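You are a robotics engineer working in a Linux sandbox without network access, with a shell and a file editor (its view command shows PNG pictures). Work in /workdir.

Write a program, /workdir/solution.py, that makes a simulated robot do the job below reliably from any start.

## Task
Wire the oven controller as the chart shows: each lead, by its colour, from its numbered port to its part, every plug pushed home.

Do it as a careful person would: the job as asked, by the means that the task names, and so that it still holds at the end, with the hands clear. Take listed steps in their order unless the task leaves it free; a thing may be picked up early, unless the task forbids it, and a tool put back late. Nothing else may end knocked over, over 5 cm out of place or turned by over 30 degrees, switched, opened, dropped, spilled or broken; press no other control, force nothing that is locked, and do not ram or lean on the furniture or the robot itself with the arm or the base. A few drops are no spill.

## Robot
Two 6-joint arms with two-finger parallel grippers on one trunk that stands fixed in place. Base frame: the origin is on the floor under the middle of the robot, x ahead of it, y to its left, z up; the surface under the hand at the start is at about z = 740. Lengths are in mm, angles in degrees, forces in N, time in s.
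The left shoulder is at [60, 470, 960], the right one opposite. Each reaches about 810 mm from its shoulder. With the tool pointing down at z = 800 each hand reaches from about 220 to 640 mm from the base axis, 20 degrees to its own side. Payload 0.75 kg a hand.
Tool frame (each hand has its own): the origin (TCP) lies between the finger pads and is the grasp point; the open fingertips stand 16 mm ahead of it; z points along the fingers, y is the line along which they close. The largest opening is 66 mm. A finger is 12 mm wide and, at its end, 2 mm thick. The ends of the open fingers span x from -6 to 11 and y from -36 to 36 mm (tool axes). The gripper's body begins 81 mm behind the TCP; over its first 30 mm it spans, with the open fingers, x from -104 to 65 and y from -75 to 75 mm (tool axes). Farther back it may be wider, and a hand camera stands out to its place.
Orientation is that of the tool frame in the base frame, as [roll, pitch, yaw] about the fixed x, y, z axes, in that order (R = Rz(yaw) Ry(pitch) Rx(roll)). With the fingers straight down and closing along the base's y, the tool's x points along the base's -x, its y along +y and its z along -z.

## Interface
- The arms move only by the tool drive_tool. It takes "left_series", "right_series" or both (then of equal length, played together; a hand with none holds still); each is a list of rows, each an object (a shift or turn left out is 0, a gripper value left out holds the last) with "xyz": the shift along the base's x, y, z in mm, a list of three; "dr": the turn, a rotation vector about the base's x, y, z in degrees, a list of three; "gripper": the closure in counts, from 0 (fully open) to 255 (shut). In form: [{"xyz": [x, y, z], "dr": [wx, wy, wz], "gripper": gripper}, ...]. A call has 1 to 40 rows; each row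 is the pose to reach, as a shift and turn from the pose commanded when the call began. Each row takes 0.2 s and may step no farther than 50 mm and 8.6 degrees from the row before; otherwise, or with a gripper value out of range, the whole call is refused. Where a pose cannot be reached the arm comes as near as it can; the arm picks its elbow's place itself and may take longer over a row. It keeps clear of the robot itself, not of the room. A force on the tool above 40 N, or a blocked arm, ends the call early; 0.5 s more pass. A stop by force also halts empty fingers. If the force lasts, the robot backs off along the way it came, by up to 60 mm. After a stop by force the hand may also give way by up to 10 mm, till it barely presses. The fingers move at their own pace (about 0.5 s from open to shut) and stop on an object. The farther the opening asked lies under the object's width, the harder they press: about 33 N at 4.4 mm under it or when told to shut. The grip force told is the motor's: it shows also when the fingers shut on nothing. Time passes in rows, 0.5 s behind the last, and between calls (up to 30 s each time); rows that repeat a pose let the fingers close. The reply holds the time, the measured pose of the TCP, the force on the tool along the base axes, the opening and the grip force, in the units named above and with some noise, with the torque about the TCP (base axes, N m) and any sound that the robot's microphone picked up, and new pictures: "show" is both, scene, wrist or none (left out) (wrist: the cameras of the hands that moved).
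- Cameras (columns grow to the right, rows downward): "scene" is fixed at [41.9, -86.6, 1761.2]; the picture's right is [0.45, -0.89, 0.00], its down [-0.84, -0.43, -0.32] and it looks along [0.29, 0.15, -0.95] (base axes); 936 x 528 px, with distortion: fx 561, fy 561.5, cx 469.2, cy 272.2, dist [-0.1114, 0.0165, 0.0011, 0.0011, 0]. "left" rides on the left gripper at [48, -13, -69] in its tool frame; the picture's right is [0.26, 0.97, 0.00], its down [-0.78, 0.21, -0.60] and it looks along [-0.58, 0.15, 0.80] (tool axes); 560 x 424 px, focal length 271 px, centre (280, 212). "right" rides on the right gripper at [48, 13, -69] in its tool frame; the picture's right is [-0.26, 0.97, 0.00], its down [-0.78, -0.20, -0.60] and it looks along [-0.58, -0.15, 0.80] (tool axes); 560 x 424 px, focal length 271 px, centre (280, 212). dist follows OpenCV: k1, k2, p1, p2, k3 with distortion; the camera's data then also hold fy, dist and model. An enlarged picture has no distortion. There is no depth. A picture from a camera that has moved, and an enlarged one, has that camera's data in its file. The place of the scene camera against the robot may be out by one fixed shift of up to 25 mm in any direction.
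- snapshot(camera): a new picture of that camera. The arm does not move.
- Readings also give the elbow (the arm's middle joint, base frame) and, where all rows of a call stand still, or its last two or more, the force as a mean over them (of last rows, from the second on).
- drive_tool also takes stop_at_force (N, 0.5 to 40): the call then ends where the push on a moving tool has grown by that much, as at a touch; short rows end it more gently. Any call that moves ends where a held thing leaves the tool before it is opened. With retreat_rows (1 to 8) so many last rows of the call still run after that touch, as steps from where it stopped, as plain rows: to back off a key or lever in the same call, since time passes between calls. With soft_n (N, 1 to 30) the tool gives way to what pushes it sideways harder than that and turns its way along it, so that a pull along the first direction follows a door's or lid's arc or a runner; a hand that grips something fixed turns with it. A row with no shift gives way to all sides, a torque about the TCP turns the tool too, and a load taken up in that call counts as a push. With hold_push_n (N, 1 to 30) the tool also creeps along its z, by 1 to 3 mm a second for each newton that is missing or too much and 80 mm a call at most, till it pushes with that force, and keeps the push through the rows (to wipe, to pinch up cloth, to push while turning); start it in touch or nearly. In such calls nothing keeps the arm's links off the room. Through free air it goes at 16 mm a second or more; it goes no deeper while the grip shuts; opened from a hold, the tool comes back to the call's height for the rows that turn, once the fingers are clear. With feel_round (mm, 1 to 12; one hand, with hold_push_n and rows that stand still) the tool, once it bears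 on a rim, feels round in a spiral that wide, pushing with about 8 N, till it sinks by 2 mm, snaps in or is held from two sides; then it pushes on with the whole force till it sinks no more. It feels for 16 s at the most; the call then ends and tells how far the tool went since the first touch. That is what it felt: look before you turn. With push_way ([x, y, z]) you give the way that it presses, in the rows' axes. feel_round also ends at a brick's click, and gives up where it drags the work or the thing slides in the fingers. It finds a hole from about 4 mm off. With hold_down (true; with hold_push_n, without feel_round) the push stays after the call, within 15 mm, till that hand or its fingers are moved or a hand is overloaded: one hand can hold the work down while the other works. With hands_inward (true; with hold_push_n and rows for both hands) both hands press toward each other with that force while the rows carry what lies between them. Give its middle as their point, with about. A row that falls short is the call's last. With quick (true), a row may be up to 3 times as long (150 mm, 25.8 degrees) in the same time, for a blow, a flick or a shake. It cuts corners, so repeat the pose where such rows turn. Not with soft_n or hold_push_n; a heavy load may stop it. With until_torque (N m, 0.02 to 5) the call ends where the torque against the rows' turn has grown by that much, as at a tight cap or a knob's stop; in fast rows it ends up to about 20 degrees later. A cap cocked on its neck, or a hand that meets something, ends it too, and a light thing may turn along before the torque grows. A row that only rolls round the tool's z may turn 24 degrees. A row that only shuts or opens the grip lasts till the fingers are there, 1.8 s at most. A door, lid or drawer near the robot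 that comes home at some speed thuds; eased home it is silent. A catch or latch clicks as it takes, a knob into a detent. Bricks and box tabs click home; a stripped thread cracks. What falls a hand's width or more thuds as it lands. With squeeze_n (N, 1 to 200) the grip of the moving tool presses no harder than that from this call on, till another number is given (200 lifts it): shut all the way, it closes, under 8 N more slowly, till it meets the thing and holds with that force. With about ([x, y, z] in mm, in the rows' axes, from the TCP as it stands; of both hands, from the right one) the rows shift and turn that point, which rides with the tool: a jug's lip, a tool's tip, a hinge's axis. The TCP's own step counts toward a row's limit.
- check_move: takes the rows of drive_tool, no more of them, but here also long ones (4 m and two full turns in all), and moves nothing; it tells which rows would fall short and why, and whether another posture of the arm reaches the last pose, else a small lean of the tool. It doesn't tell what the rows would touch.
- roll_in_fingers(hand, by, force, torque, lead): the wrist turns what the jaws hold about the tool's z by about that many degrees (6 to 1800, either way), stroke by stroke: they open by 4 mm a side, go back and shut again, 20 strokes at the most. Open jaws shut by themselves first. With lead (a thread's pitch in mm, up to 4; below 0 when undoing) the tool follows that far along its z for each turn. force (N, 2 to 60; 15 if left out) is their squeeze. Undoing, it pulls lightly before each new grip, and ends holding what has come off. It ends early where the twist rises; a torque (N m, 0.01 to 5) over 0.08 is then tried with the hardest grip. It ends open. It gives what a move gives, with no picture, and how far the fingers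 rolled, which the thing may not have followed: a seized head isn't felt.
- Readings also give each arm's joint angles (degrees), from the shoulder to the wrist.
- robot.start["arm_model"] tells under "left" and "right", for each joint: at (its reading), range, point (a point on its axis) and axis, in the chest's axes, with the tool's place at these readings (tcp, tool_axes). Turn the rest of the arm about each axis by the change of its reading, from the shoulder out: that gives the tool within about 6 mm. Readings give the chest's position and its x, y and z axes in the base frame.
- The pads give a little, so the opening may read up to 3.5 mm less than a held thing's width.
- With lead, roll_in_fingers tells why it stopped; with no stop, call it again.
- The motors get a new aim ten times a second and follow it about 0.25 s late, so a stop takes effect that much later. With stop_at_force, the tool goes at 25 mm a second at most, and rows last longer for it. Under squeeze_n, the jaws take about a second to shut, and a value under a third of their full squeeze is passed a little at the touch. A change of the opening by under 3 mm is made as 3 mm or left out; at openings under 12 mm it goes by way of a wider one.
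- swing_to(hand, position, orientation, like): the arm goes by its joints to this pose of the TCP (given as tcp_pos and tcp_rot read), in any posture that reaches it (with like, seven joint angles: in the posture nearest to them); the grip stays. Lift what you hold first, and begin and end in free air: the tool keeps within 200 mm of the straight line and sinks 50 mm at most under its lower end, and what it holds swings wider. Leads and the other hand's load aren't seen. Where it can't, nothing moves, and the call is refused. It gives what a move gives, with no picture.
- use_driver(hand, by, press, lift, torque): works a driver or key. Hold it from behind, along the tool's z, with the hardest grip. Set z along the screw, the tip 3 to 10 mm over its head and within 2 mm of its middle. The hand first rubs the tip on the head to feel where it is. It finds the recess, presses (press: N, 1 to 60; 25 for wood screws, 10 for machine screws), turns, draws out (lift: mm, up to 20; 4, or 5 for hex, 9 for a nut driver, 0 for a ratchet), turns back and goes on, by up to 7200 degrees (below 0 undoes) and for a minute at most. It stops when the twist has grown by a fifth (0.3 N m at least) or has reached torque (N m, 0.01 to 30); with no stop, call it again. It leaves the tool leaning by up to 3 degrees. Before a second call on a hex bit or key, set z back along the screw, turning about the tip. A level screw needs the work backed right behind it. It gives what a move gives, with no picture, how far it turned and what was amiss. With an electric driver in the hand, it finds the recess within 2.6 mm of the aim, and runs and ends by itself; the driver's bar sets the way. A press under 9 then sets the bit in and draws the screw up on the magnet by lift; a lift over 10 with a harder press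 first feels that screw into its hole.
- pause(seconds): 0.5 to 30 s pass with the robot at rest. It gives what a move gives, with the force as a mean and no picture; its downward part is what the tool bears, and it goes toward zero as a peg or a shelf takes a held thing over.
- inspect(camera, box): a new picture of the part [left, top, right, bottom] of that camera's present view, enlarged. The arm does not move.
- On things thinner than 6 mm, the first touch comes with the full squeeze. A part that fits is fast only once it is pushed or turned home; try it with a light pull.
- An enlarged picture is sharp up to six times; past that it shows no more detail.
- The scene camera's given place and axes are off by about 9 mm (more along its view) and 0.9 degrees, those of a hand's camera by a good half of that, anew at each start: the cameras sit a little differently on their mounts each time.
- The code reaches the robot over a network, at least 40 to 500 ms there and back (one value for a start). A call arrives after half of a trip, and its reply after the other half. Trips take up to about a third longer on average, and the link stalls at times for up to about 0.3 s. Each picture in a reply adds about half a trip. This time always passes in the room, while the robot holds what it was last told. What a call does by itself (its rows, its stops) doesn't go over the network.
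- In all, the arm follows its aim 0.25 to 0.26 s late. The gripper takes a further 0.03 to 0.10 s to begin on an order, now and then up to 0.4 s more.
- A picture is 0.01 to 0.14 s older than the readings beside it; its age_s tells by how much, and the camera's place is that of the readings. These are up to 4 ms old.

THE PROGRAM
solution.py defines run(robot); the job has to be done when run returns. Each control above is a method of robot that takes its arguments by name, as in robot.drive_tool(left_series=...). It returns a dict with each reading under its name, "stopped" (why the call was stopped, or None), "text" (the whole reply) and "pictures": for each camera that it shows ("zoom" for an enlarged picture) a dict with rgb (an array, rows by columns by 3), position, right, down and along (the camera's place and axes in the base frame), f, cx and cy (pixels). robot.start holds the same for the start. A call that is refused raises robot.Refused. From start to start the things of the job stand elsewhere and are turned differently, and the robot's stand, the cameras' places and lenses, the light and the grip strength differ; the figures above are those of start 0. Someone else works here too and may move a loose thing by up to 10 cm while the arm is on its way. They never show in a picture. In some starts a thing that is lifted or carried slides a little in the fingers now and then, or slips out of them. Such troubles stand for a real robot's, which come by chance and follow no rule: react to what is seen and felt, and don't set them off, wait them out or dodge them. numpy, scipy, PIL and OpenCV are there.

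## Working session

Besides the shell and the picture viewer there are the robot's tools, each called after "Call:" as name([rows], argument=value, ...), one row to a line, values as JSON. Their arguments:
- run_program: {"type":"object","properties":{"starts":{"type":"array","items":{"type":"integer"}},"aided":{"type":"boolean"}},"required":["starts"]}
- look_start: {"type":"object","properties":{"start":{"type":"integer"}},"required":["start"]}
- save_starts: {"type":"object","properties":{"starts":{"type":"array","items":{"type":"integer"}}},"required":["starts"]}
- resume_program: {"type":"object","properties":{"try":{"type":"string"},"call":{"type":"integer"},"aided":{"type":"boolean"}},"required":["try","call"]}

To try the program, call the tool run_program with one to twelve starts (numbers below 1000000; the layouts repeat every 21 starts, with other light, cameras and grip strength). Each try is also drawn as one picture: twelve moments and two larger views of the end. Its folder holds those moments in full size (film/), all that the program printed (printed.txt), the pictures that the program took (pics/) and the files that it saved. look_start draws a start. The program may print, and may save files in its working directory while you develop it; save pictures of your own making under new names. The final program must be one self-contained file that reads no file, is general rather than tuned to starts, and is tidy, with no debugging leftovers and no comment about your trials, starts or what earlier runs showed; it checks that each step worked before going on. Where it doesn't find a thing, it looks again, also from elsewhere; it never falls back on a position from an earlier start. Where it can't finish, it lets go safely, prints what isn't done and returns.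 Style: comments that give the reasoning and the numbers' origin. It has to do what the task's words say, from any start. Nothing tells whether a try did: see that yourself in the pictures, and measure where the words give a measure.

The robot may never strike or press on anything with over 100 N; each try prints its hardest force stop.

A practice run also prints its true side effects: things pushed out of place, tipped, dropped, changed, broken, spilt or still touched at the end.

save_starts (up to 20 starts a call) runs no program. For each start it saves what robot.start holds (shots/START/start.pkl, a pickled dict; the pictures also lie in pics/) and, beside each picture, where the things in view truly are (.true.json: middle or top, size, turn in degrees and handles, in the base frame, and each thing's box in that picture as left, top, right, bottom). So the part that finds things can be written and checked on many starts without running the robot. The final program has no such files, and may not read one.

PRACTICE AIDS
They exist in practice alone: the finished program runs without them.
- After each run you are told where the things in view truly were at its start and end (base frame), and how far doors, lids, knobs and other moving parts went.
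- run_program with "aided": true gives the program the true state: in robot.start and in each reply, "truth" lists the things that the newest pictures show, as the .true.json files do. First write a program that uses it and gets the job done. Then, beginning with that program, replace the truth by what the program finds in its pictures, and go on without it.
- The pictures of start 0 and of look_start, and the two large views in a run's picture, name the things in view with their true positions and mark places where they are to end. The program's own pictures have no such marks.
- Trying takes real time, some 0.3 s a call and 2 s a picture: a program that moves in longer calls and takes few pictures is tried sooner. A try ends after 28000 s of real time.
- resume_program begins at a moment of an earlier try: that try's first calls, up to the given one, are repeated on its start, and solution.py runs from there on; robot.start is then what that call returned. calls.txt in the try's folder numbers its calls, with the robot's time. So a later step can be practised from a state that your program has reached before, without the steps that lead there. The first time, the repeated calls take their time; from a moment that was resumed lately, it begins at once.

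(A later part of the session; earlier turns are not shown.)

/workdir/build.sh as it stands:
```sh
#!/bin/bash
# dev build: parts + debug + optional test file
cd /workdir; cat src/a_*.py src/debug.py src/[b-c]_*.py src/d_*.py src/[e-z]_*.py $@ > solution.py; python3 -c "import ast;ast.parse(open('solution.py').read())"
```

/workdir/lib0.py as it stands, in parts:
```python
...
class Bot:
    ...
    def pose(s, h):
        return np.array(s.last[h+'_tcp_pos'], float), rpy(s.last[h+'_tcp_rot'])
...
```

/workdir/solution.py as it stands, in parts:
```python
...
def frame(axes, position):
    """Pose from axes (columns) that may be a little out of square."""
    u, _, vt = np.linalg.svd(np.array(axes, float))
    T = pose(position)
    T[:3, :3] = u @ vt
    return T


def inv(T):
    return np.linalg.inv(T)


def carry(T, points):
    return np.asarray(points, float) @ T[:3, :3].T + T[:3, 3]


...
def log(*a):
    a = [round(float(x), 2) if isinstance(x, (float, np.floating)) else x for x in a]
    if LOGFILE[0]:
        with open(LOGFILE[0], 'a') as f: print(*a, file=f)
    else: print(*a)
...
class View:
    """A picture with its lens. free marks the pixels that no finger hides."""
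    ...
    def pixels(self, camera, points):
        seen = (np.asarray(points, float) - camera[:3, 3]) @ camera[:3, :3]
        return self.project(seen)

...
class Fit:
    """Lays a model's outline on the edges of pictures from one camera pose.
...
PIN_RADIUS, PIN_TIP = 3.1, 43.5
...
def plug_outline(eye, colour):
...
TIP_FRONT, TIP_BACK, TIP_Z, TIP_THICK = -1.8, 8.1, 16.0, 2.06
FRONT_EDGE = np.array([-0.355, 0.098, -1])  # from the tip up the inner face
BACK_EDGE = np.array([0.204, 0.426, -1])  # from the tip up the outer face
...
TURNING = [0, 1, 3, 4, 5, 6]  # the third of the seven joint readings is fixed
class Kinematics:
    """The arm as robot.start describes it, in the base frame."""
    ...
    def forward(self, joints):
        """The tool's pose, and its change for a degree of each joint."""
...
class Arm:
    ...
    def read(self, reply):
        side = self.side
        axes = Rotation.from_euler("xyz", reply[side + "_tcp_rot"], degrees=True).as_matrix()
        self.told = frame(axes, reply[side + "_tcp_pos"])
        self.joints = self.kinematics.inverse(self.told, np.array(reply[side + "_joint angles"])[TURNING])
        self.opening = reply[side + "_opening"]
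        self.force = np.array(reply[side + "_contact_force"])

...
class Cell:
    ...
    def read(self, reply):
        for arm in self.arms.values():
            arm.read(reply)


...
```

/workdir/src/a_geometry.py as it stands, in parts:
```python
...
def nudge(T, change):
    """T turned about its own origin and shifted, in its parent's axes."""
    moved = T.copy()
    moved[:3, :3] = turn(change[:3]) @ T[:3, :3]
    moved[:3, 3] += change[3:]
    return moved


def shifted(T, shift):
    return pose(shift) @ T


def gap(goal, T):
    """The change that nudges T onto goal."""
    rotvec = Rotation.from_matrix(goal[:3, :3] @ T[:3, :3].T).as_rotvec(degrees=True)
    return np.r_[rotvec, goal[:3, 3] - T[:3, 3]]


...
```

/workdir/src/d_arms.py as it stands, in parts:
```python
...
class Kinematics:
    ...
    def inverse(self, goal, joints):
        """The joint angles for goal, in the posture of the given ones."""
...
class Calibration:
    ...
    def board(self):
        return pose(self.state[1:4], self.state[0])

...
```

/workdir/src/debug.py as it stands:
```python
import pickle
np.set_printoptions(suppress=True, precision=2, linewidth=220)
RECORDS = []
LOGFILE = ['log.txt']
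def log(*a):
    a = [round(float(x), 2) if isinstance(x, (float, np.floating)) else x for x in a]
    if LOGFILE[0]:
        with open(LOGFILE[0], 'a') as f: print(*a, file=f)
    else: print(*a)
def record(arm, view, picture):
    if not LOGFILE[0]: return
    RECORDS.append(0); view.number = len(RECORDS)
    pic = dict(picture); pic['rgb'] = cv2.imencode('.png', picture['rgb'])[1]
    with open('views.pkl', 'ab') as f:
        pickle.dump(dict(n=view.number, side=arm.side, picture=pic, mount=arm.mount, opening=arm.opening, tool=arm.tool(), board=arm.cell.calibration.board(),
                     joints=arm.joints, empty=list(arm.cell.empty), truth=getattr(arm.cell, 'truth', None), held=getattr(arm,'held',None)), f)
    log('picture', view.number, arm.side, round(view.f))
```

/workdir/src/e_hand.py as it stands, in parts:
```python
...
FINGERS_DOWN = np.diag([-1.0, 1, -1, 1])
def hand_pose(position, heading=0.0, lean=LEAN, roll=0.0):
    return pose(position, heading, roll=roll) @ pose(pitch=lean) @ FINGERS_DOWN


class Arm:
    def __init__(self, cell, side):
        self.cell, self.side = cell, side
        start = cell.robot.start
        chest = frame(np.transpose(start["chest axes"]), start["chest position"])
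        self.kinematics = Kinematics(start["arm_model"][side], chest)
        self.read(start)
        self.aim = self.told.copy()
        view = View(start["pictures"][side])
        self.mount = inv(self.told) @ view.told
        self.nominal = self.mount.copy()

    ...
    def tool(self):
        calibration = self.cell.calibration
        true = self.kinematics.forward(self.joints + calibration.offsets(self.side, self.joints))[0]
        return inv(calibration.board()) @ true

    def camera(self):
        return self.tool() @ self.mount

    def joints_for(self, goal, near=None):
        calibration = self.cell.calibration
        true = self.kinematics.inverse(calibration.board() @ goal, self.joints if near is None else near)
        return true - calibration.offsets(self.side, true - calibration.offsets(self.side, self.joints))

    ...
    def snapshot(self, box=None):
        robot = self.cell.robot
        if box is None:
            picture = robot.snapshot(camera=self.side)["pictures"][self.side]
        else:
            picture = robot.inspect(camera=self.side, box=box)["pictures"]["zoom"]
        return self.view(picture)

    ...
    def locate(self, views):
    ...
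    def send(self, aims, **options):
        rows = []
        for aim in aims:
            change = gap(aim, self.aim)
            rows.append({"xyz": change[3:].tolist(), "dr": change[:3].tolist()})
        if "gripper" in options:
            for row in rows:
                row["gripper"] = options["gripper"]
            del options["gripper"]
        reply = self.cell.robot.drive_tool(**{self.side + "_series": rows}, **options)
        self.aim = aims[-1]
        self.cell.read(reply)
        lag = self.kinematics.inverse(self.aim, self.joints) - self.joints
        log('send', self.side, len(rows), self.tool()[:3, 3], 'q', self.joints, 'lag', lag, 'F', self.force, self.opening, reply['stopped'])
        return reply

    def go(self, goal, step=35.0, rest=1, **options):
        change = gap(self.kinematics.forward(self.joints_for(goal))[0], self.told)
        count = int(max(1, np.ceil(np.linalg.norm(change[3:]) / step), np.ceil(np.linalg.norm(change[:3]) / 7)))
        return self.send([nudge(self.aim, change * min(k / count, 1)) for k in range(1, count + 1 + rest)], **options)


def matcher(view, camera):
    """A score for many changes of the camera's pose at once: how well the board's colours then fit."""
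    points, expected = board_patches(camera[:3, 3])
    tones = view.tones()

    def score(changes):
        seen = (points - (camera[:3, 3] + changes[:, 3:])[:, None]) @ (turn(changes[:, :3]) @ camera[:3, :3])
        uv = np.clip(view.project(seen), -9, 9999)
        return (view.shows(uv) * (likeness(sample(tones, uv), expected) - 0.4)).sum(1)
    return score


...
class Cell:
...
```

View /workdir/tmp/m.png

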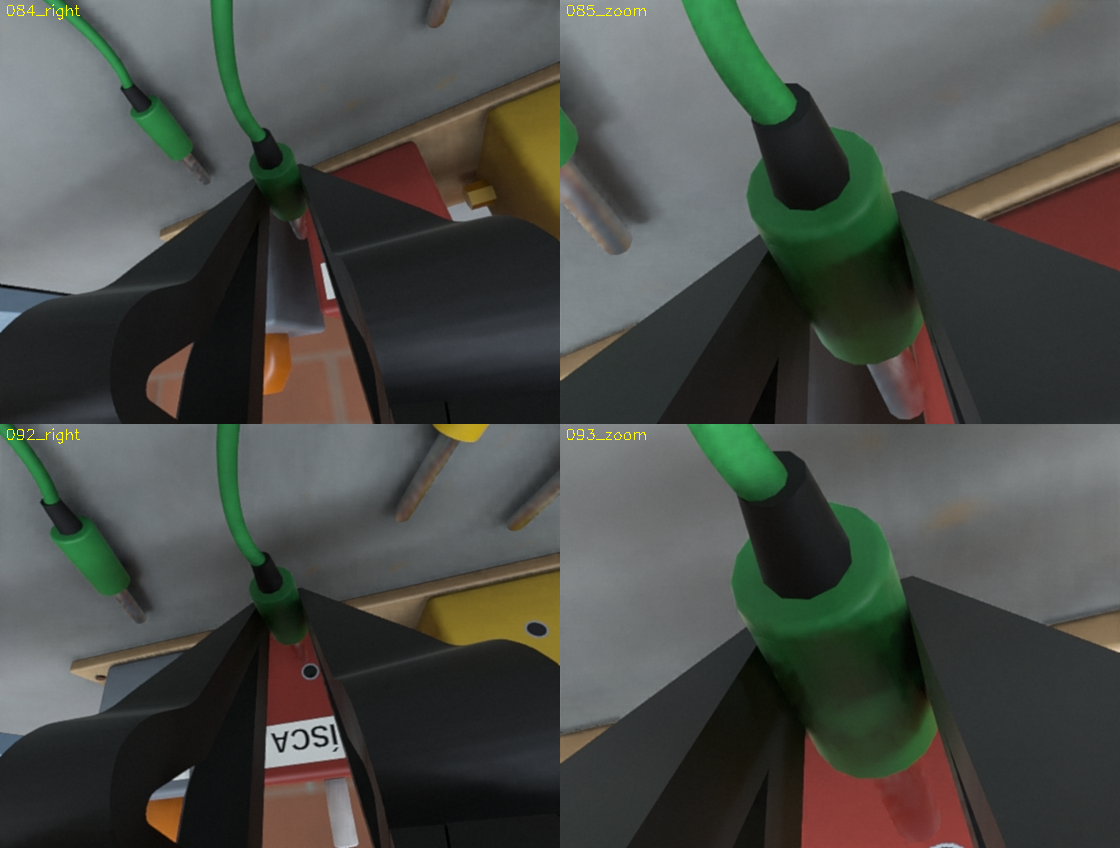

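```bash
cd /workdir && cat > dev/t7.py <<'EOF'
import re,pickle,sys
exec(open('solution.py').read())
st=pickle.load(open('shots/11/start.pkl','rb'))
chest = frame(np.transpose(st["chest axes"]), st["chest position"])
K=Kinematics(st['arm_model']['right'],chest)
rows=[]
for l in open('runs/006_start11/log.txt'):
    if l.startswith('send'):
        g=[np.array(x.split(),float) for x in re.findall(r'\[([^\]]*)\]',l)]
        rows.append(g)
A=[];b=[]
for i,(p,q,lag,F) in enumerate(rows):
    T,J=K.forward(q); Jm=np.vstack([J[3:]/np.radians(1)/1000,J[:3]])  # m/rad
    M=np.linalg.inv(Jm.T)[:3]
    A.append(np.hstack([M*lag,M,M*i/70])); b.append(F)
A=np.array(A);b=np.array(b)
for cols in (12,18):
    sel=slice(5,None)
    a=A[sel,:,:cols].reshape(-1,cols)
    x=np.linalg.solve(a.T@a+1e-3*np.eye(cols),a.T@b[sel].ravel())
    r=(a@x-b[sel].ravel()).reshape(-1,3)
    print(x, r.std(0))
    print(r[::4].T)
print(st['arm_model']['right'])
print(st['text'][:1500])
EOF
python3 dev/t7.py
```

```text
[-1.67 -1.83 -2.99  0.31 -1.27  0.01 -3.15 -3.45 -7.27  6.38 -4.98  6.28] [1.99 1.66 1.25]
[[-3.18  2.19  0.87  0.4   3.57  5.01 -1.93  0.28 -1.13 -0.19 -1.08  0.23  2.58 -2.14 -3.87  1.52]
 [-2.63  3.02  1.03  0.49  1.44  3.64 -0.13  0.32  0.68 -0.15 -2.05 -0.56  2.14 -2.4  -1.14  1.06]
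 [ 1.04 -1.1  -1.01 -1.05 -0.25 -1.57 -0.2   1.52  1.11 -1.61 -0.42  0.15  0.71 -0.04  1.98  0.5 ]]
[-1.76 -1.81 -3.32  0.32 -1.05  0.01 -0.91  1.69 -1.6   2.69 -0.14  1.7  -5.06 -7.93 -9.52  7.38 -7.34  8.81] [1.8  1.48 1.12]
[[-4.65  0.61  0.2   0.08  2.47  4.28 -1.82  0.29 -1.38 -0.2  -0.74  0.79  3.31 -1.48 -2.5   3.09]
 [-3.47  1.8   0.4   0.06  0.59  3.09 -0.06  0.29  0.54 -0.07 -1.68  0.12  2.58 -1.96 -0.13  2.38]
 [ 2.09 -0.21 -0.22 -0.41  0.31 -1.18 -0.1   1.66  1.14 -1.79 -0.78 -0.17  0.03 -0.73  1.2  -0.65]]
{'at': [42.43, 14.77, 0.0, 81.29, 0.0, 84.73, 42.29], 'range': [[-175.0, 175.0], [-104.0, 70.0], [0.0, 0.0], [2.0, 178.0], [-175.0, 175.0], [-105.0, 126.0], [-175.0, 175.0]], 'point': [[60.0, -470.0, -48.1], [60.0, -470.0, 0.0], [60.0, -470.0, 0.0], [159.0, -379.5, 274.9], [305.8, -245.4, 253.8], [379.2, -178.3, 243.2], [378.1, -179.3, 138.5]], 'axis': [[0.0, 0.0, 1.0], [-0.6746, 0.7382, 0.0], [0.0, 0.0, 0.0], [-0.6746, 0.7382, 0.0], [0.734, 0.6709, -0.1056], [-0.6746, 0.7382, -0.0001], [-0.0102, -0.0094, -0.9999]], 'slides': [False, False, False, False, False, False, False], 'tcp': [377.2, -180.2, 43.5], 'tool_axes': [[-1.0, -0.0015, 0.0094], [-0.0016, 1.0, -0.0094], [-0.0094, -0.0094, -0.9999]]}
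time_s: 0.0
left_tcp_pos: [261.9, 125.8, 1074.0]
left_tcp_rot: [179.5, -0.4, 180.0]
left_contact_force: [0.9, 0.1, 0.4]
left_torque: [-0.05, -0.05, 0.02]
left_opening: 65.9
left_grasp_force: 0.0
left_joint angles: [59.5, 8.4, 0.0, 76.7, 0.1, 95.6, 59.5]
left_elbow: [111.9, 382.2, 1248.0]
right_tcp_pos: [377.2, -180.2, 1003.5]
right_tcp_rot: [-179.5, -0.5, -179.9]
right_contact_force: [0.4, -0.2, 0.0]
right_torque: [0.01, -0.04, -0.01]
right_opening: 65.9
right_grasp_force: 0.1
right_joint angles: [42.4, 14.8, 0.0, 81.3, 0.0, 84.7, 42.3]
right_elbow: [159.0, -380.0, 1234.9]
chest position: [0.1, 0.0, 959.9]
chest axes: [[1.0, 0.0, 0.0], [0.0, 1.0, 0.0], [0.0, 0.0, 1.0]]
```

```bash
cd /workdir && cat >> src/debug.py <<'EOF'
def trace(**kw):
    if not LOGFILE[0]: return
    if 'reply' in kw: kw['reply'] = {k: v for k, v in kw['reply'].items() if k != 'pictures'}
    with open('trace.pkl', 'ab') as f: pickle.dump(kw, f)
EOF
python3 - <<'EOF'
import re
s=open('/workdir/src/e_hand.py').read()
s=s.replace("""        lag = self.kinematics.inverse(self.aim, self.joints) - self.joints
""","""        lag = self.kinematics.inverse(self.aim, self.joints) - self.joints
        trace(side=self.side, reply=reply, rows=rows, aim=self.aim, joints=self.joints, lag=lag, tool=self.tool(), tag=getattr(self,'tag',''), options=options)
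""")
open('/workdir/src/e_hand.py','w').write(s)
EOF
cat > dev/x2.py <<'EOF'
def run(robot):
    cell = Cell(robot); rnd = np.random.default_rng(0)
    for side, ys in (('right', (-300, -110)), ('left', (150,))):
      arm = cell.arms[side]; K = arm.kinematics
      for y in ys:
        arm.tag = f'go'
        arm.go(hand_pose((-90, y, 170))); arm.go(hand_pose((-90, y, 90)))
        q0 = K.inverse(arm.aim, arm.joints)
        arm.tag = f'still {y}'
        for k in range(4): arm.send([arm.aim])
        arm.tag = f'rand {y}'
        for k in range(30):
            q = q0 + rnd.uniform(-1, 1, 6) * [1.5, 2.5, 2.5, 4, 3, 4]
            a = arm.aim; ch = gap(K.forward(q)[0], a); n = int(max(np.ceil(np.linalg.norm(ch[:3]) / 7), np.ceil(np.linalg.norm(ch[3:]) / 40), 1 + 3 * (k % 2)))
            arm.send([nudge(a, ch * (i + 1) / n) for i in range(n)])
        arm.tag = f'ramp {y}'
        for d in list(range(0, 10)) + list(range(10, -1, -1)):
            arm.send([K.forward(q0 + (d - 5) * 0.25 * np.array([1, 2, 2, 2, 2, 2]))[0]])
      arm.tag = 'go'
      arm.go(hand_pose((-150, 400 * np.sign(ys[0]), 250)))
EOF
./build.sh dev/x2.py
```

```text
(no output)
```

Call:
run_program(starts=[11,3])

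```text
start 11: the program crashed; ended at 45 s after 37 calls; force stops 0; side effects: none; picture: runs/007_start11/film.png
truly, at the start (base frame, mm): red lead middle [323.0, 230.0, 743.0]; red plug middle [423.0, 314.0, 747.0], turned -62.0 degrees; red plug middle [449.0, 269.0, 747.0], turned -62.0 degrees; white lead middle [312.0, 176.0, 745.0]; white plug middle [440.0, 145.0, 747.0], turned -114.0 degrees; white plug middle [421.0, 99.0, 747.0], turned -110.0 degrees; blue lead middle [324.0, 9.0, 743.0]; blue plug middle [447.0, -34.0, 747.0], turned -121.0 degrees; blue plug middle [421.0, -78.0, 747.0], turned -121.0 degrees; yellow lead middle [301.0, -144.0, 743.0]; yellow plug middle [430.0, -172.0, 747.0], turned -113.0 degrees; yellow plug middle [410.0, -219.0, 747.0], turned -113.0 degrees; green lead middle [314.0, -292.0, 743.0]; green plug middle [444.0, -301.0, 747.0], turned -105.0 degrees; green plug middle [431.0, -351.0, 747.0], turned -105.0 degrees
truly, at the end (base frame, mm): red lead middle [323.0, 230.0, 743.0]; red plug middle [423.0, 314.0, 747.0], turned -62.0 degrees; red plug middle [449.0, 269.0, 747.0], turned -62.0 degrees; white lead middle [312.0, 176.0, 745.0]; white plug middle [440.0, 145.0, 747.0], turned -114.0 degrees; white plug middle [421.0, 99.0, 747.0], turned -110.0 degrees; blue lead middle [324.0, 9.0, 743.0]; blue plug middle [447.0, -34.0, 747.0], turned -121.0 degrees; blue plug middle [421.0, -78.0, 747.0], turned -121.0 degrees; yellow lead middle [301.0, -144.0, 743.0]; yellow plug middle [430.0, -172.0, 747.0], turned -113.0 degrees; yellow plug middle [410.0, -219.0, 747.0], turned -113.0 degrees; green lead middle [314.0, -292.0, 743.0]; green plug middle [444.0, -301.0, 747.0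], turned -105.0 degrees; green plug middle [431.0, -351.0, 747.0], turned -105.0 degrees
Traceback (most recent call last):
  File "solution.py", line 713, in run
    arm.send([K.forward(q0 + (d - 5) * 0.25 * np.array([1, 2, 2, 2, 2, 2]))[0]])
    ~~~~~~~~^^^^^^^^^^^^^^^^^^^^^^^^^^^^^^^^^^^^^^^^^^^^^^^^^^^^^^^^^^^^^^^^^^^^
  File "solution.py", line 638, in send
    reply = self.cell.robot.drive_tool(**{self.side + "_series": rows}, **options)
Refused: row 1 steps farther than a row can; nothing moved

start 3: the program crashed; ended at 49 s after 37 calls; force stops 0; side effects: none; picture: runs/007_start3/film.png
truly, at the start (base frame, mm): red lead middle [323.0, 383.0, 743.0]; red plug middle [453.0, 390.0, 747.0], turned -98.0 degrees; red plug middle [446.0, 339.0, 747.0], turned -98.0 degrees; white lead middle [321.0, 132.0, 743.0]; white plug middle [423.0, 207.0, 747.0], turned -62.0 degrees; white plug middle [452.0, 171.0, 747.0], turned -67.0 degrees; blue lead middle [281.0, 3.0, 743.0]; blue plug middle [407.0, -4.0, 747.0], turned -106.0 degrees; blue plug middle [402.0, -57.0, 747.0], turned -106.0 degrees; yellow lead middle [323.0, -122.0, 743.0]; yellow plug middle [454.0, -144.0, 747.0], turned -111.0 degrees; yellow plug middle [435.0, -192.0, 747.0], turned -111.0 degrees; green lead middle [306.0, -307.0, 743.0]; green plug middle [436.0, -307.0, 747.0], turned -102.0 degrees; green plug middle [426.0, -358.0, 747.0], turned -102.0 degrees
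truly, at the end (base frame, mm): red lead middle [323.0, 383.0, 743.0]; red plug middle [453.0, 390.0, 747.0], turned -98.0 degrees; red plug middle [446.0, 339.0, 747.0], turned -98.0 degrees; white lead middle [321.0, 132.0, 743.0]; white plug middle [423.0, 207.0, 747.0], turned -62.0 degrees; white plug middle [452.0, 171.0, 747.0], turned -67.0 degrees; blue lead middle [281.0, 3.0, 743.0]; blue plug middle [407.0, -4.0, 747.0], turned -106.0 degrees; blue plug middle [402.0, -57.0, 747.0], turned -106.0 degrees; yellow lead middle [323.0, -122.0, 743.0]; yellow plug middle [454.0, -144.0, 747.0], turned -111.0 degrees; yellow plug middle [435.0, -192.0, 747.0], turned -111.0 degrees; green lead middle [306.0, -307.0, 743.0]; green plug middle [436.0, -307.0, 747.0], turned -102.0 degrees; green plug middle [426.0, -358.0, 747.0], turned -102.0 degrees
Traceback (most recent call last):
  File "solution.py", line 713, in run
    arm.send([K.forward(q0 + (d - 5) * 0.25 * np.array([1, 2, 2, 2, 2, 2]))[0]])
    ~~~~~~~~^^^^^^^^^^^^^^^^^^^^^^^^^^^^^^^^^^^^^^^^^^^^^^^^^^^^^^^^^^^^^^^^^^^^
  File "solution.py", line 638, in send
    reply = self.cell.robot.drive_tool(**{self.side + "_series": rows}, **options)
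Refused: row 1 steps farther than a row can; nothing moved
```

```bash
cd /workdir && cat >> lib0.py <<'EOF'
def stream(fn):
    import pickle
    out=[]
    with open(fn,'rb') as f:
        while True:
            try: out.append(pickle.load(f))
            except EOFError: return out
EOF
cat > dev/t8.py <<'EOF'
import re,pickle,sys
exec(open('solution.py').read())
from lib0 import stream
for run in sys.argv[1:]:
    n=int(run.split('start')[1]); st=pickle.load(open(f'shots/{n}/start.pkl','rb'))
    chest = frame(np.transpose(st["chest axes"]), st["chest position"])
    tr=stream(run+'/trace.pkl'); prev=None; L=[];TT=[]
    for t in tr:
        s=t['side'];K=Kinematics(st['arm_model'][s],chest); r=t['reply']
        T,J=K.forward(t['joints']); Jm=np.vstack([J[3:]/np.radians(1)/1000,J[:3]])
        tau=-Jm.T@np.r_[r[s+'_contact_force'],r[s+'_torque']]
        if n==11: print(t['tag'][:4],len(t['rows']),'dq',t['joints']-prev if prev is not None else '','lag',t['lag'],'tau',tau)
        prev=t['joints']; L.append(t['lag']);TT.append(tau)
    L=np.array(L);TT=np.array(TT)
    for j in range(6):
        p=np.polyfit(L[:,j],TT[:,j],1); print(j,p,(np.polyval(p,L[:,j])-TT[:,j]).std().round(3), TT[:,j].min().round(2),TT[:,j].max().round(2))
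EOF
python3 dev/t8.py runs/007_start11 runs/007_start3
```

```text
go 6 dq  lag [ 0.44 -0.29  0.18 -1.11 -0.31  1.7 ] tau [-0.79  0.02  4.07  0.23  2.14 -0.03]
go 4 dq [  0.8    8.47   5.4  -14.4  -13.68  17.33] lag [ 0.08  1.57 -0.07 -1.21 -0.39  1.56] tau [ 0.33  2.22  2.41  0.33  0.23 -0.03]
stil 1 dq [-0.04  0.01  0.08  0.14 -0.09 -0.23] lag [ 0.12  1.56 -0.14 -1.35 -0.3   1.8 ] tau [ 0.1   1.99  2.14  0.27  0.21 -0.02]
stil 1 dq [ 0.01  0.03  0.06 -0.13 -0.07  0.15] lag [ 0.11  1.53 -0.21 -1.22 -0.23  1.65] tau [ 0.27  1.66  1.89  0.21  0.15 -0.07]
stil 1 dq [ 0.07  0.04 -0.   -0.16  0.09  0.22] lag [ 0.04  1.49 -0.21 -1.06 -0.32  1.43] tau [ 0.11  2.13  2.09  0.2   0.22 -0.08]
stil 1 dq [-0.02  0.01 -0.01  0.21  0.02 -0.22] lag [ 0.06  1.48 -0.2  -1.28 -0.35  1.65] tau [ 0.25  1.69  1.5   0.2   0.01 -0.05]
rand 1 dq [ 0.3   0.03 -1.71 -4.37  1.49  4.12] lag [ 0.18  0.3  -0.79 -0.78  0.05  0.83] tau [ 0.65 -1.63 -1.86 -0.19 -0.62 -0.02]
rand 4 dq [ 0.07  0.95  2.16  6.51  0.04 -6.51] lag [ 0.01  1.64 -0.44  0.06  0.02  0.06] tau [-0.08  1.72  2.09  0.33  0.59  0.05]
rand 1 dq [ 0.49 -1.77  0.88 -4.97 -0.12  3.18] lag [ 0.27 -0.06 -0.39 -1.04  0.42  1.19] tau [-0.08 -0.28  3.39  0.37  1.76 -0.05]
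rand 4 dq [-1.31  0.43 -2.52 -0.98 -0.85  1.26] lag [-0.09  1.45 -1.37 -0.47  0.12  0.77] tau [ 0.35 -0.   -2.72 -0.35 -1.46 -0.04]
rand 2 dq [ 0.64 -0.04  3.75  6.38  0.02  0.24] lag [ 0.22  1.3  -0.28  0.01  0.19  0.56] tau [0.31 1.4  2.07 0.42 0.4  0.08]
rand 4 dq [ 0.2   0.04 -3.25 -1.39 -0.85 -3.19] lag [ 0.24  1.28 -1.34 -0.68  0.08  1.03] tau [ 0.65 -0.84 -3.72 -0.28 -1.74  0.03]
rand 2 dq [-0.35  1.82  3.28 -2.96  0.18  0.25] lag [-0.02  1.97 -0.63 -0.63  0.17  0.87] tau [-0.43  2.68  2.79  0.24  0.49 -0.05]
rand 4 dq [ 0.08 -0.52 -2.03  3.83 -1.85  2.43] lag [ 0.23 -0.27 -1.31 -0.2  -0.04  0.85] tau [ 0.42 -2.97 -2.43 -0.24 -0.77 -0.03]
rand 2 dq [-1.04  0.63  1.05 -4.91  3.48 -3.74] lag [-0.26  1.58 -0.38 -0.5   0.38  0.08] tau [ 0.04  1.87  2.27  0.21  0.73 -0.1 ]
rand 4 dq [ 0.1  -1.45 -0.98  4.67 -3.36 -0.95] lag [ 0.39 -0.38 -1.08 -0.71 -0.13  0.97] tau [ 0.48 -3.3  -3.08 -0.21 -0.97  0.06]
rand 1 dq [ 0.27 -0.03 -1.77 -1.74 -0.02  4.74] lag [ 0.32 -0.11 -1.11 -0.7   0.29  1.19] tau [ 0.63 -2.44 -2.91 -0.37 -0.7  -0.1 ]
rand 4 dq [-0.33  2.05  0.77 -4.19  1.41  2.78] lag [ 0.04  1.55 -0.5  -0.31  0.87  0.46] tau [-0.03  1.91  2.33  0.26  0.76 -0.03]
rand 1 dq [0.56 0.3  0.28 2.61 0.83 0.32] lag [ 0.2   1.32 -0.11 -0.37 -0.01  0.68] tau [0.11 1.18 1.12 0.22 0.38 0.06]
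rand 4 dq [ 1.55 -0.74  1.37  0.35 -0.56 -1.11] lag [ 0.17 -0.42 -0.19 -0.14  0.01  0.11] tau [-0.68 -1.33  2.39  0.23  1.45  0.04]
rand 1 dq [-1.2   0.01 -0.04  3.56 -2.06 -0.7 ] lag [-0.23  0.94 -0.38 -0.23 -0.41  0.36] tau [ 0.02  0.35 -0.37  0.02 -0.51  0.03]
rand 4 dq [ 1.03  0.76 -2.8  -0.2   4.5   1.42] lag [ 0.28  1.36 -1.07 -0.57  0.28  0.77] tau [ 1.07 -0.13 -3.5  -0.33 -1.63 -0.07]
rand 1 dq [-2.1  -0.03  3.43  0.01 -2.34 -6.15] lag [ 0.04  1.41 -0.13 -0.91 -0.38  1.12] tau [-0.73  0.98  2.33  0.22  0.78  0.05]
rand 4 dq [ 1.62  0.05 -1.88 -2.03 -0.79  5.13] lag [ 0.38  1.12 -1.37 -1.15  0.18  1.57] tau [ 0.87 -0.66 -3.09 -0.24 -1.69 -0.03]
rand 2 dq [-1.91  0.    0.75 -4.13  1.25 -6.69] lag [ 0.01  0.16 -0.37 -1.11  0.59  0.94] tau [-0.92 -0.03  2.58  0.02  1.43 -0.14]
rand 4 dq [ 1.77 -0.8   1.45  0.2   0.91  0.21] lag [ 0.39 -0.14 -0.26 -1.01  0.41  1.13] tau [-0.15 -0.8   2.85  0.4   1.67  0.04]
rand 2 dq [-0.77 -0.45  0.3   3.69 -3.02  1.24] lag [-0.08 -0.09 -0.38 -0.73 -0.07  1.29] tau [-0.81 -1.04  2.59  0.22  1.34  0.04]
rand 4 dq [ 1.3  -0.65 -3.42 -2.47  1.39  3.37] lag [ 0.25 -0.47 -1.17 -0.45  0.51  0.41] tau [ 0.78 -3.2  -3.22 -0.3  -0.69  0.01]
rand 1 dq [ 0.01 -0.11 -0.02  0.68  1.36  0.66] lag [ 0.    1.32 -0.33 -0.14  0.54  0.33] tau [ 0.42  2.28  2.23  0.35  0.55 -0.01]
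rand 4 dq [ 0.39  0.05  1.5   1.44  0.24 -3.46] lag [ 0.07  0.32 -0.51 -0.13  0.48 -0.05] tau [-0.22  0.29  3.24  0.42  1.59  0.02]
rand 2 dq [-1.39  1.49 -1.62  1.53 -2.11  4.75] lag [-0.2   1.53 -1.44  0.17 -0.01  0.68] tau [ 0.25 -0.15 -3.59 -0.22 -1.85  0.11]
rand 4 dq [-1.53 -0.57 -0.37 -0.13 -0.8  -1.7 ] lag [ 0.14 -0.62 -0.89 -1.06 -0.05  1.36] tau [ 0.39 -2.43 -1.67 -0.19 -0.52 -0.05]
rand 2 dq [ 2.48 -1.6   3.14 -4.82  0.16 -1.81] lag [ 0.46 -0.21 -0.1  -0.99  0.42  0.99] tau [-0.38 -0.7   3.24  0.22  1.74 -0.1 ]
rand 4 dq [-0.68  2.64  0.25  0.3  -0.3   4.65] lag [-0.22  1.4  -0.8   0.7   0.06 -0.2 ] tau [-0.23  0.61 -0.65  0.04 -0.58  0.12]
rand 1 dq [ 0.55 -0.67 -1.79  6.88 -0.01 -6.7 ] lag [ 0.4  -0.26 -1.16 -0.69  0.35  1.06] tau [ 0.1  -3.39 -2.92 -0.31 -0.41 -0.  ]
rand 4 dq [ 0.31 -0.06  0.79 -0.75  3.48  4.88] lag [ 0.09  1.3  -0.33 -0.23  0.53  0.7 ] tau [-0.01  1.55  2.32  0.36  0.86  0.06]
0 [0.55 0.02] 0.472 -0.92 1.07
1 [ 1.78 -1.33] 0.953 -3.39 2.68
2 [5.12 3.52] 1.048 -3.72 4.07
3 [-0.01  0.07] 0.263 -0.37 0.42
4 [0.61 0.08] 1.075 -1.85 2.14
5 [-0.05  0.03] 0.057 -0.14 0.12
0 [ 1.39 -0.19] 0.453 -0.96 1.05
1 [ 1.66 -1.14] 0.992 -3.65 2.47
2 [5.44 4.12] 0.961 -3.81 3.79
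3 [0.05 0.08] 0.23 -0.37 0.47
4 [1.13 0.01] 1.049 -1.95 2.06
5 [-0.05  0.03] 0.053 -0.12 0.11
```

```bash
cd /workdir && cat > dev/t9.py <<'EOF'
import re,pickle,sys
exec(open('solution.py').read())
from lib0 import stream
from scipy.optimize import least_squares
for run in sys.argv[1:]:
    n=int(run.split('start')[1]); st=pickle.load(open(f'shots/{n}/start.pkl','rb'))
    chest = frame(np.transpose(st["chest axes"]), st["chest position"])
    tr=stream(run+'/trace.pkl'); s='right';K=Kinematics(st['arm_model'][s],chest)
    for t in tr[1:6]:
        r=t['reply']; print(r[s+'_joint angles'], r[s+'_tcp_pos'], r[s+'_tcp_rot'], r[s+'_elbow'])
    tr=tr[5:]
    Q=np.array([t['reply'][s+'_joint angles'] for t in tr])[:,TURNING]; C=np.array([t['joints']+t['lag'] for t in tr])
    print('reading-IK', (Q-np.array([t['joints'] for t in tr])).mean(0),(Q-np.array([t['joints'] for t in tr])).std(0))
    def res(p):
        return (np.clip(Q[:-1],C[1:]-p[6:],C[1:]-p[:6])-Q[1:])
    L=C-Q
    p=least_squares(lambda p:res(p).ravel(),np.r_[L.mean(0)-.3,L.mean(0)+.3]).x
    print(p[:6],p[6:],res(p).std(0))
    e=np.array([K.forward(q)[1]@r for q,r in zip(Q[1:],res(p))]); print('cart',e.std(0)); print(res(p).T)
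EOF
python3 dev/t9.py runs/007_start11 runs/007_start3
```

```text
[36.6, 12.1, 0.0, 125.5, -38.8, 25.8, 67.5] [409.2, -278.4, 840.7] [-178.6, 26.7, -177.8] [156.9, -398.0, 1241.1]
[36.6, 12.1, 0.0, 125.6, -38.9, 25.8, 67.6] [408.8, -278.6, 840.2] [-178.6, 26.6, -177.7] [156.9, -398.0, 1241.1]
[36.6, 12.2, 0.0, 125.6, -38.9, 25.7, 67.6] [408.6, -278.7, 839.8] [-178.6, 26.6, -177.7] [156.9, -398.0, 1241.1]
[36.6, 12.2, 0.0, 125.7, -38.9, 25.7, 67.6] [408.4, -278.7, 839.6] [-178.5, 26.6, -177.7] [156.9, -398.0, 1241.1]
[36.6, 12.2, 0.0, 125.7, -38.9, 25.7, 67.6] [408.2, -278.8, 839.4] [-178.5, 26.5, -177.7] [157.1, -397.1, 1241.1]
reading-IK [-0.03  0.01  0.   -0.03 -0.02  0.  ] [0.04 0.04 0.04 0.09 0.06 0.09]
[-0.05 -0.31 -1.17 -0.69 -0.05  0.69] [ 0.31  1.52 -0.33 -0.19  0.45  0.76] [0.11 0.15 0.17 0.33 0.2  0.42]
cart [0.17 0.14 0.25 0.82 0.59 0.92]
[[-0.04 -0.1   0.02  0.   -0.   -0.08 -0.04  0.   -0.25  0.06  0.06  0.1  -0.13 -0.1  -0.15  0.03  0.15  0.06  0.12  0.12  0.04  0.01 -0.1  -0.17 -0.08  0.23  0.18 -0.13  0.09 -0.11]
 [ 0.    0.1   0.25 -0.13  0.1  -0.1   0.4   0.07  0.02 -0.07  0.    0.06 -0.17 -0.12  0.   -0.21  0.    0.    0.    0.15  0.23 -0.19  0.1   0.    0.   -0.39  0.02 -0.07  0.04  0.1 ]
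 [ 0.33 -0.09 -0.06 -0.24  0.07 -0.1  -0.34 -0.12  0.02  0.07  0.08 -0.19  0.19  0.18  0.    0.09  0.24 -0.15 -0.04  0.03 -0.08 -0.06  0.1  -0.15 -0.26  0.31  0.21 -0.3   0.04  0.03]
 [-0.11  0.25 -0.24  0.25  0.11  0.03  0.32 -0.01  0.07 -0.56 -0.1   0.5  -0.03  0.05 -0.08  0.27 -0.26 -0.33 -0.31 -0.21 -0.53  0.17  0.07  0.02  0.45 -0.32 -0.27  0.84 -0.57  0.53]
 [-0.32 -0.1   0.1   0.24  0.    0.07 -0.1   0.08 -0.14 -0.1   0.    0.48 -0.47 -0.01 -0.4  -0.11 -0.41  0.27  0.22 -0.05 -0.03  0.12  0.01  0.09  0.11  0.06 -0.01  0.13 -0.1   0.16]
 [ 0.11 -0.61  0.34 -0.02 -0.09  0.25 -0.12  0.19 -0.46  0.28  0.48 -0.38 -0.23 -0.55 -0.2  -0.14  0.53  0.66  0.2   0.34  0.64 -0.26 -0.48 -0.77 -0.15  0.59  0.31 -0.89  0.43 -0.01]]
[34.7, 11.1, 0.0, 126.4, -34.8, 25.2, 67.9] [407.8, -288.3, 841.7] [178.1, 25.4, 175.7] [155.1, -403.9, 1243.0]
[34.7, 11.1, 0.0, 126.5, -34.8, 25.2, 67.9] [407.6, -288.5, 841.4] [178.1, 25.3, 175.8] [155.1, -403.9, 1243.0]
[34.7, 11.1, 0.0, 126.5, -34.8, 25.2, 67.9] [407.3, -288.8, 840.9] [178.2, 25.3, 175.8] [155.9, -403.9, 1243.1]
[34.7, 11.1, 0.0, 126.5, -34.8, 25.2, 67.9] [407.1, -288.9, 840.7] [178.2, 25.3, 175.8] [155.9, -403.9, 1243.1]
[34.7, 11.1, 0.0, 126.6, -34.8, 25.2, 68.0] [406.9, -288.9, 840.5] [178.2, 25.2, 175.8] [155.9, -403.9, 1243.1]
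reading-IK [ 0.04 -0.01 -0.02 -0.02  0.03  0.07] [0.04 0.04 0.04 0.09 0.05 0.12]
[-0.09 -0.52 -1.19 -0.43 -0.01  0.27] [ 0.19  1.66 -0.34  0.14  0.41  0.42] [0.09 0.11 0.13 0.34 0.18 0.39]
cart [0.15 0.15 0.2  0.72 0.56 0.66]
[[ 0.08 -0.1   0.14  0.04 -0.09 -0.07 -0.    0.05  0.09 -0.03  0.08  0.04 -0.21  0.01 -0.12 -0.15 -0.11 -0.03  0.06  0.04 -0.03  0.03  0.    0.04 -0.04  0.07  0.2   0.01 -0.09 -0.1 ]
 [ 0.    0.13 -0.07  0.1   0.   -0.1   0.23 -0.05  0.05 -0.08  0.1  -0.   -0.24  0.07  0.   -0.17  0.    0.    0.    0.13  0.22 -0.11  0.1   0.   -0.16 -0.11 -0.    0.17  0.1   0.  ]
 [-0.01  0.05  0.28 -0.07  0.21  0.06 -0.1   0.04 -0.04  0.14 -0.06 -0.15  0.13  0.02  0.   -0.04  0.18  0.02  0.1  -0.03 -0.14  0.11 -0.03 -0.11  0.    0.2  -0.05 -0.2  -0.19 -0.33]
 [-0.19 -0.01 -0.72  0.17  0.35  0.05 -0.36 -0.57 -0.01 -0.42 -0.18  0.62  0.21 -0.41  0.26  0.3  -0.2   0.49 -0.5   0.6   0.1  -0.22  0.21 -0.24 -0.01 -0.    0.25  0.38  0.17  0.2 ]
 [ 0.11 -0.28  0.01  0.08 -0.1   0.21  0.06  0.02  0.39 -0.26  0.1   0.1  -0.25  0.13 -0.16 -0.18 -0.27  0.11  0.14 -0.12  0.01 -0.15 -0.06 -0.08 -0.05  0.2   0.31  0.3  -0.18  0.18]
 [ 0.47 -0.15  1.1  -0.15 -0.3   0.11  0.35  0.56  0.2   0.1   0.55 -0.41 -0.47  0.02 -0.34 -0.47 -0.01 -0.18  0.46 -0.19 -0.19  0.5  -0.62 -0.01 -0.29  0.25 -0.13 -0.32 -0.41 -0.24]]
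```

```bash
cd /workdir && python3 - <<'EOF'
s=open('src/d_arms.py').read()
s+='''

class Play:
    """How far each joint trails its command. Friction holds a joint until the
    command is half a band ahead of the band's middle, which gravity shifts. Both
    are learnt from every free move, by a Kalman filter for each joint."""

    HALF = np.array([0.16, 1.0, 0.42, 0.27, 0.23, 0.05])  # degrees, from moves to and fro
    SCATTER = np.array([0.10, 0.13, 0.15, 0.3, 0.2, 0.35])  # what this model leaves unexplained

    def __init__(self):
        self.state = np.c_[np.zeros(6), self.HALF]
        self.covariance = np.array([np.diag([1.0, 0.2 * half]) ** 2 for half in self.HALF])

    @staticmethod
    def ways(step):
        """Each joint's direction; one that is as good as there rests inside its band."""
        return np.clip(step / 0.06, -1, 1)

    def lead(self, ways):
        return self.state[:, 0] + ways * self.state[:, 1]

    def learn(self, ways, lags, travel):
        self.covariance[:, 0, 0] += 0.04 ** 2 + (0.015 * travel) ** 2
        self.covariance[:, 1, 1] += (0.002 * travel * self.HALF) ** 2
        for j in np.flatnonzero(np.abs(ways) > 0.5):
            slopes = np.array([1, ways[j]])
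            spread = self.covariance[j] @ slopes
            gain = spread / (slopes @ spread + self.SCATTER[j] ** 2)
            self.state[j] += gain * (lags[j] - slopes @ self.state[j])
            self.covariance[j] -= np.outer(gain, spread)
'''
open('src/d_arms.py','w').write(s)
s=open('src/e_hand.py').read()
a=s.index('    def go(self'); b=s.index('def matcher')
s=s[:a]+'''    def go(self, goal, step=30.0, rest=1, force=None, **options):
        here = self.tool()
        change = gap(goal, here)
        count = int(max(1, np.ceil(np.linalg.norm(change[3:]) / step), np.ceil(np.linalg.norm(change[:3]) / 5)))
        joints, aims, start = self.joints, [], self.joints
        for k in range(1, count + 1):
            before, joints = joints, self.joints_for(nudge(here, change * k / count), joints)
            ways = Play.ways((joints - before) * count)
            lead = self.play.lead(ways)
            if force is not None:
                slopes = self.kinematics.forward(joints)[1]
                lead = lead + (k / count) * np.degrees(slopes[3:].T @ (self.cell.calibration.board()[:3, :3] @ force)) / 1000 / STIFFNESS
            aims.append(self.kinematics.forward(joints + lead)[0])
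        reply = self.send(aims + aims[-1:] * rest, **options)
        if force is None:
            self.play.learn(ways, self.kinematics.inverse(self.aim, joints) - self.joints, np.linalg.norm(joints - start))
        log('  miss', gap(self.tool(), goal))
        return reply


STIFFNESS = np.array([1.7, 1.8, 3.5, 1.3, 1.3, 1.3])


'''+s[b:]
s=s.replace("""        self.aim = self.told.copy()
""","""        self.aim = frame(FINGERS_DOWN[:3, :3], self.told[:3, 3])
        self.play = Play()
""")
s=s.replace("""        for aim in aims:
            change = gap(aim, self.aim)
            rows.append({"xyz": change[3:].tolist(), "dr": change[:3].tolist()})
""","""        for before, aim in zip([self.aim] + aims, aims):
            step = gap(aim, before)
            count = int(max(np.linalg.norm(step[3:]) / 48, np.linalg.norm(step[:3]) / 8.3)) + 1
            for k in range(1, count + 1):
                change = gap(nudge(before, step * k / count), self.aim)
                rows.append({"xyz": change[3:].tolist(), "dr": change[:3].tolist()})
""")
open('src/e_hand.py','w').write(s)
EOF
cat > dev/t10.py <<'EOF'
import pickle,sys
exec(open('solution.py').read()); LOGFILE[0]=None
from lib0 import stream
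GRIP = hand_pose((0,0,0)) @ pose((-3.1, 0, -11.4))
def behind_fingers(points, eye, opening):
    sight = points[:, None] + np.linspace(0.02, 0.6, 40)[:, None] * (eye - points)[:, None]
    x, y, up = sight[..., 0], np.abs(sight[..., 1]) - opening / 2, TIP_Z - sight[..., 2]
    inside = ((up > 0) & (x > TIP_FRONT + up * FRONT_EDGE[0] - .5) & (x < TIP_BACK + up * BACK_EDGE[0] + .5) & (y > up * FRONT_EDGE[1] - .3) & (y < TIP_THICK + up * BACK_EDGE[1]))
    return inside.any(1)
tiles=[]
for r in stream('runs/006_start11/views.pkl'):
    if r['n'] not in (10,11,13): continue
    p=r['picture']; p['rgb']=cv2.imdecode(p['rgb'],1); v=View(p); mount=r['mount']
    place=lambda x: inv(GRIP) @ pose(x[:3],x[3],x[4])
    def outline(eye):
        m=plug_outline(eye,'green'); return m[:,~behind_fingers(carry(inv(GRIP),m[0]),mount[:3,3],r['opening'])]
    s=v.f/271
    fit=Fit([v],outline,lambda x: inv(place(x))@mount,np.diag([3,.5,2,.7,3])**2,np.array([8,5,3,2,1.5,1])*s)
    print(r['n'],fit.x,fit.found,fit.share,np.sqrt(np.diag(fit.covariance)), 'tip',carry(pose(fit.x[:3],fit.x[3],fit.x[4]),[PIN_TIP,0,0]))
    cam=inv(place(fit.x))@mount; im=np.clip(255*(p['rgb']/255.)**.6,0,255).astype(np.uint8)
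    for u in v.pixels(cam,outline(cam[:3,3])[0]): cv2.circle(im,tuple(np.int32(u*16)),20,(255,255,0),-1,cv2.LINE_AA,4)
    tiles.append(im)
cv2.imwrite('tmp/m.png',np.hstack(tiles[1:])[...,::-1])
EOF
./build.sh; python3 dev/t10.py
```

```text
10 [-0.13 -0.31 -0.48 -0.63 -1.03] 44 0.6567164179104478 [0.54 0.09 0.35 0.12 0.34] tip [43.36 -0.79 -1.26]
11 [-1.85  0.02  0.44 -0.43 -0.95] 35 0.5223880597014925 [0.2  0.04 0.13 0.05 0.12] tip [41.64 -0.3  -0.29]
13 [-1.34 -0.07 -0.15  0.19  1.31] 32 0.49230769230769234 [0.15 0.03 0.12 0.05 0.18] tip [42.15  0.07  0.85]
```

View /workdir/tmp/m.png

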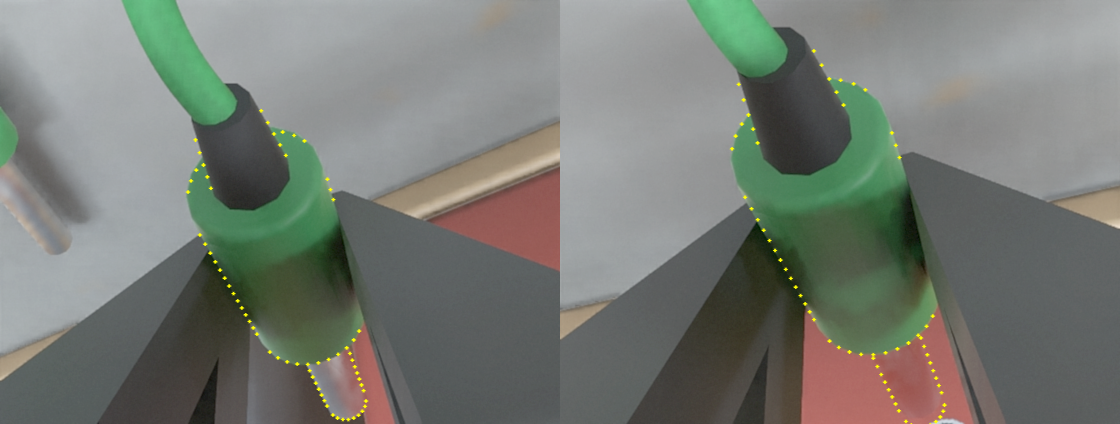

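```bash
cd /workdir && cat > dev/common.py <<'EOF'
GRIP = hand_pose((0,0,0)) @ pose((-3.1, 0, -11.4))
def settle(arm, goal, tol=0.7, n=4, **kw):
    for k in range(n):
        arm.go(goal, **kw)
        if np.linalg.norm(gap(goal, arm.tool())[3:]) < tol: break
def plugs(cell, reply):
    B = inv(cell.calibration.board())
    return [(t['name'].split()[0], carry(B, t['centre']), t['yaw']+90, t['tilt']) for t in reply['truth'] if 'plug' in t['name']]
def behind_fingers(points, eye, opening):
    sight = points[:, None] + np.linspace(0.02, 0.6, 40)[:, None] * (eye - points)[:, None]
    x, y, up = sight[..., 0], np.abs(sight[..., 1]) - opening / 2, TIP_Z - sight[..., 2]
    inside = ((up > 0) & (x > TIP_FRONT + up * FRONT_EDGE[0] - .5) & (x < TIP_BACK + up * BACK_EDGE[0] + .5) & (y > up * FRONT_EDGE[1] - .3) & (y < TIP_THICK + up * BACK_EDGE[1]))
    return inside.any(1)
def in_hand(arm, col):
    v = arm.snapshot([180,100,392,260]); v.free[:] = 1
    place=lambda x: inv(GRIP) @ pose(x[:3],x[3],x[4])
    def outline(eye):
        m=plug_outline(eye,col); return m[:,~behind_fingers(carry(inv(GRIP),m[0]),arm.mount[:3,3],arm.opening)]
    fit=Fit([v],outline,lambda x: inv(place(x))@arm.mount,np.diag([3,.5,2,.7,3])**2,np.array([8,5,3,2,1.5,1])*v.f/271)
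    log('in hand', fit.x, fit.found, fit.share)
    return place(fit.x)
def pick(cell, arm, col, P):
    settle(arm, shifted(P,(0,0,45)) @ GRIP, 2, gripper=120)
    v = arm.snapshot(); arm.locate([v]); cam = arm.camera()
    place = lambda x: P @ pose(x[:3], x[3], x[4])
    fit = Fit([v], lambda eye: plug_outline(eye, col), lambda x: inv(place(x)) @ cam, np.diag([4,4,1.5,5,3.])**2, (10,7,5,3,2,2))
    log('plug', fit.x, fit.found, fit.share)
    P = place(fit.x*[1,1,0,1,0])
    settle(arm, shifted(P,(0,0,14)) @ GRIP, 1.5, n=2)
    arm.go(shifted(P,(0,0,0.5)) @ GRIP)
    arm.send([arm.aim]*5, gripper=255)
    log('at grasp', gap(arm.tool() @ inv(GRIP), P))
    arm.go(shifted(P,(0,0,50)) @ GRIP)
EOF
cat > dev/x3.py <<'EOF'
def run(robot):
    cell = Cell(robot); arm = cell.arms['right']
    for p,l in (((-160,-150,150),10),((-130,-330,110),25)):
        arm.go(hand_pose(p,0,l)); arm.locate([arm.snapshot()])
    col,c,hd,_ = [p for p in plugs(cell, robot.start) if p[0]=='green'][0]
    P = pose(c, hd) @ pose((-9.5,0,0)); P[2,3] = 7
    pick(cell, arm, col, P)
    H = in_hand(arm, col)
    at = lambda x, dy=0, dz=0: pose((x-PIN_TIP, -300+dy, 40+dz)) @ inv(H)
    tip = lambda: carry(arm.tool() @ H, [PIN_TIP,0,0])
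    settle(arm, at(-25), 2); arm.go(at(-12)); arm.locate([arm.snapshot()])
    for dy,dz in ((0,0),(1,0),(-1,0),(0,1),(0,-1),(2,0),(-2,0),(0,2),(0,-2),(3,0),(0,3),(0,0)):
        arm.go(at(-16,dy,dz)); arm.go(at(-9,dy,dz)); arm.go(at(-3,dy,dz)); t0 = tip(); f0 = arm.force
        arm.go(at(5,dy,dz), force=np.zeros(3), step=4)
        log('TRY', dy, dz, 'before', t0, f0, 'after', tip(), arm.force)
        H2 = in_hand(arm, col)
        arm.go(at(-8,dy,dz), force=np.zeros(3))
    arm.go(at(-16)); arm.go(at(-9)); arm.go(at(-3))
    for x in (5,10,15,20,25,30):
        arm.go(at(x), force=np.zeros(3), step=3); log('IN', x, tip(), arm.force)
    for f in (5,10,15,20,25,30):
        r = arm.go(at(30), force=np.array([f,0,0.])); log('PUSH', f, tip(), arm.force, r['text'][r['text'].find('chest axes'):][60:])
    in_hand(arm, col)
    arm.go(at(30), force=np.zeros(3)); arm.send([arm.aim]*4, gripper=120); arm.snapshot(); arm.snapshot([180,100,392,260])
    arm.go(shifted(at(30), (-25,0,50))); arm.snapshot()
EOF
./build.sh dev/common.py dev/x3.py
```

```text
(no output)
```

Call:
run_program(starts=[11], aided=true)

```text
start 11: the program ran to its end; ended at 116 s after 110 calls; force stops 1, the hardest at 40 N; side effects: none; picture: runs/008_start11/film.png
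truly, at the start (base frame, mm): red lead middle [323.0, 230.0, 743.0]; red plug middle [423.0, 314.0, 747.0], turned -62.0 degrees; red plug middle [449.0, 269.0, 747.0], turned -62.0 degrees; white lead middle [312.0, 176.0, 745.0]; white plug middle [440.0, 145.0, 747.0], turned -114.0 degrees; white plug middle [421.0, 99.0, 747.0], turned -110.0 degrees; blue lead middle [324.0, 9.0, 743.0]; blue plug middle [447.0, -34.0, 747.0], turned -121.0 degrees; blue plug middle [421.0, -78.0, 747.0], turned -121.0 degrees; yellow lead middle [301.0, -144.0, 743.0]; yellow plug middle [430.0, -172.0, 747.0], turned -113.0 degrees; yellow plug middle [410.0, -219.0, 747.0], turned -113.0 degrees; green lead middle [314.0, -292.0, 743.0]; green plug middle [444.0, -301.0, 747.0], turned -105.0 degrees; green plug middle [431.0, -351.0, 747.0], turned -105.0 degrees
truly, at the end (base frame, mm): red lead middle [323.0, 230.0, 743.0]; red plug middle [423.0, 314.0, 747.0], turned -62.0 degrees; red plug middle [449.0, 269.0, 747.0], turned -62.0 degrees; white lead middle [312.0, 176.0, 745.0]; white plug middle [440.0, 145.0, 747.0], turned -114.0 degrees; white plug middle [421.0, 99.0, 747.0], turned -110.0 degrees; blue lead middle [324.0, 9.0, 743.0]; blue plug middle [447.0, -34.0, 747.0], turned -121.0 degrees; blue plug middle [421.0, -78.0, 747.0], turned -121.0 degrees; yellow lead middle [301.0, -144.0, 743.0]; yellow plug middle [430.0, -172.0, 747.0], turned -113.0 degrees; yellow plug middle [410.0, -219.0, 747.0], turned -113.0 degrees; green lead middle [327.0, -291.0, 749.0]; green plug middle [473.0, -280.0, 779.0], turned -90.0 degrees; green plug middle [431.0, -351.0, 747.0], turned -105.0 degrees
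```

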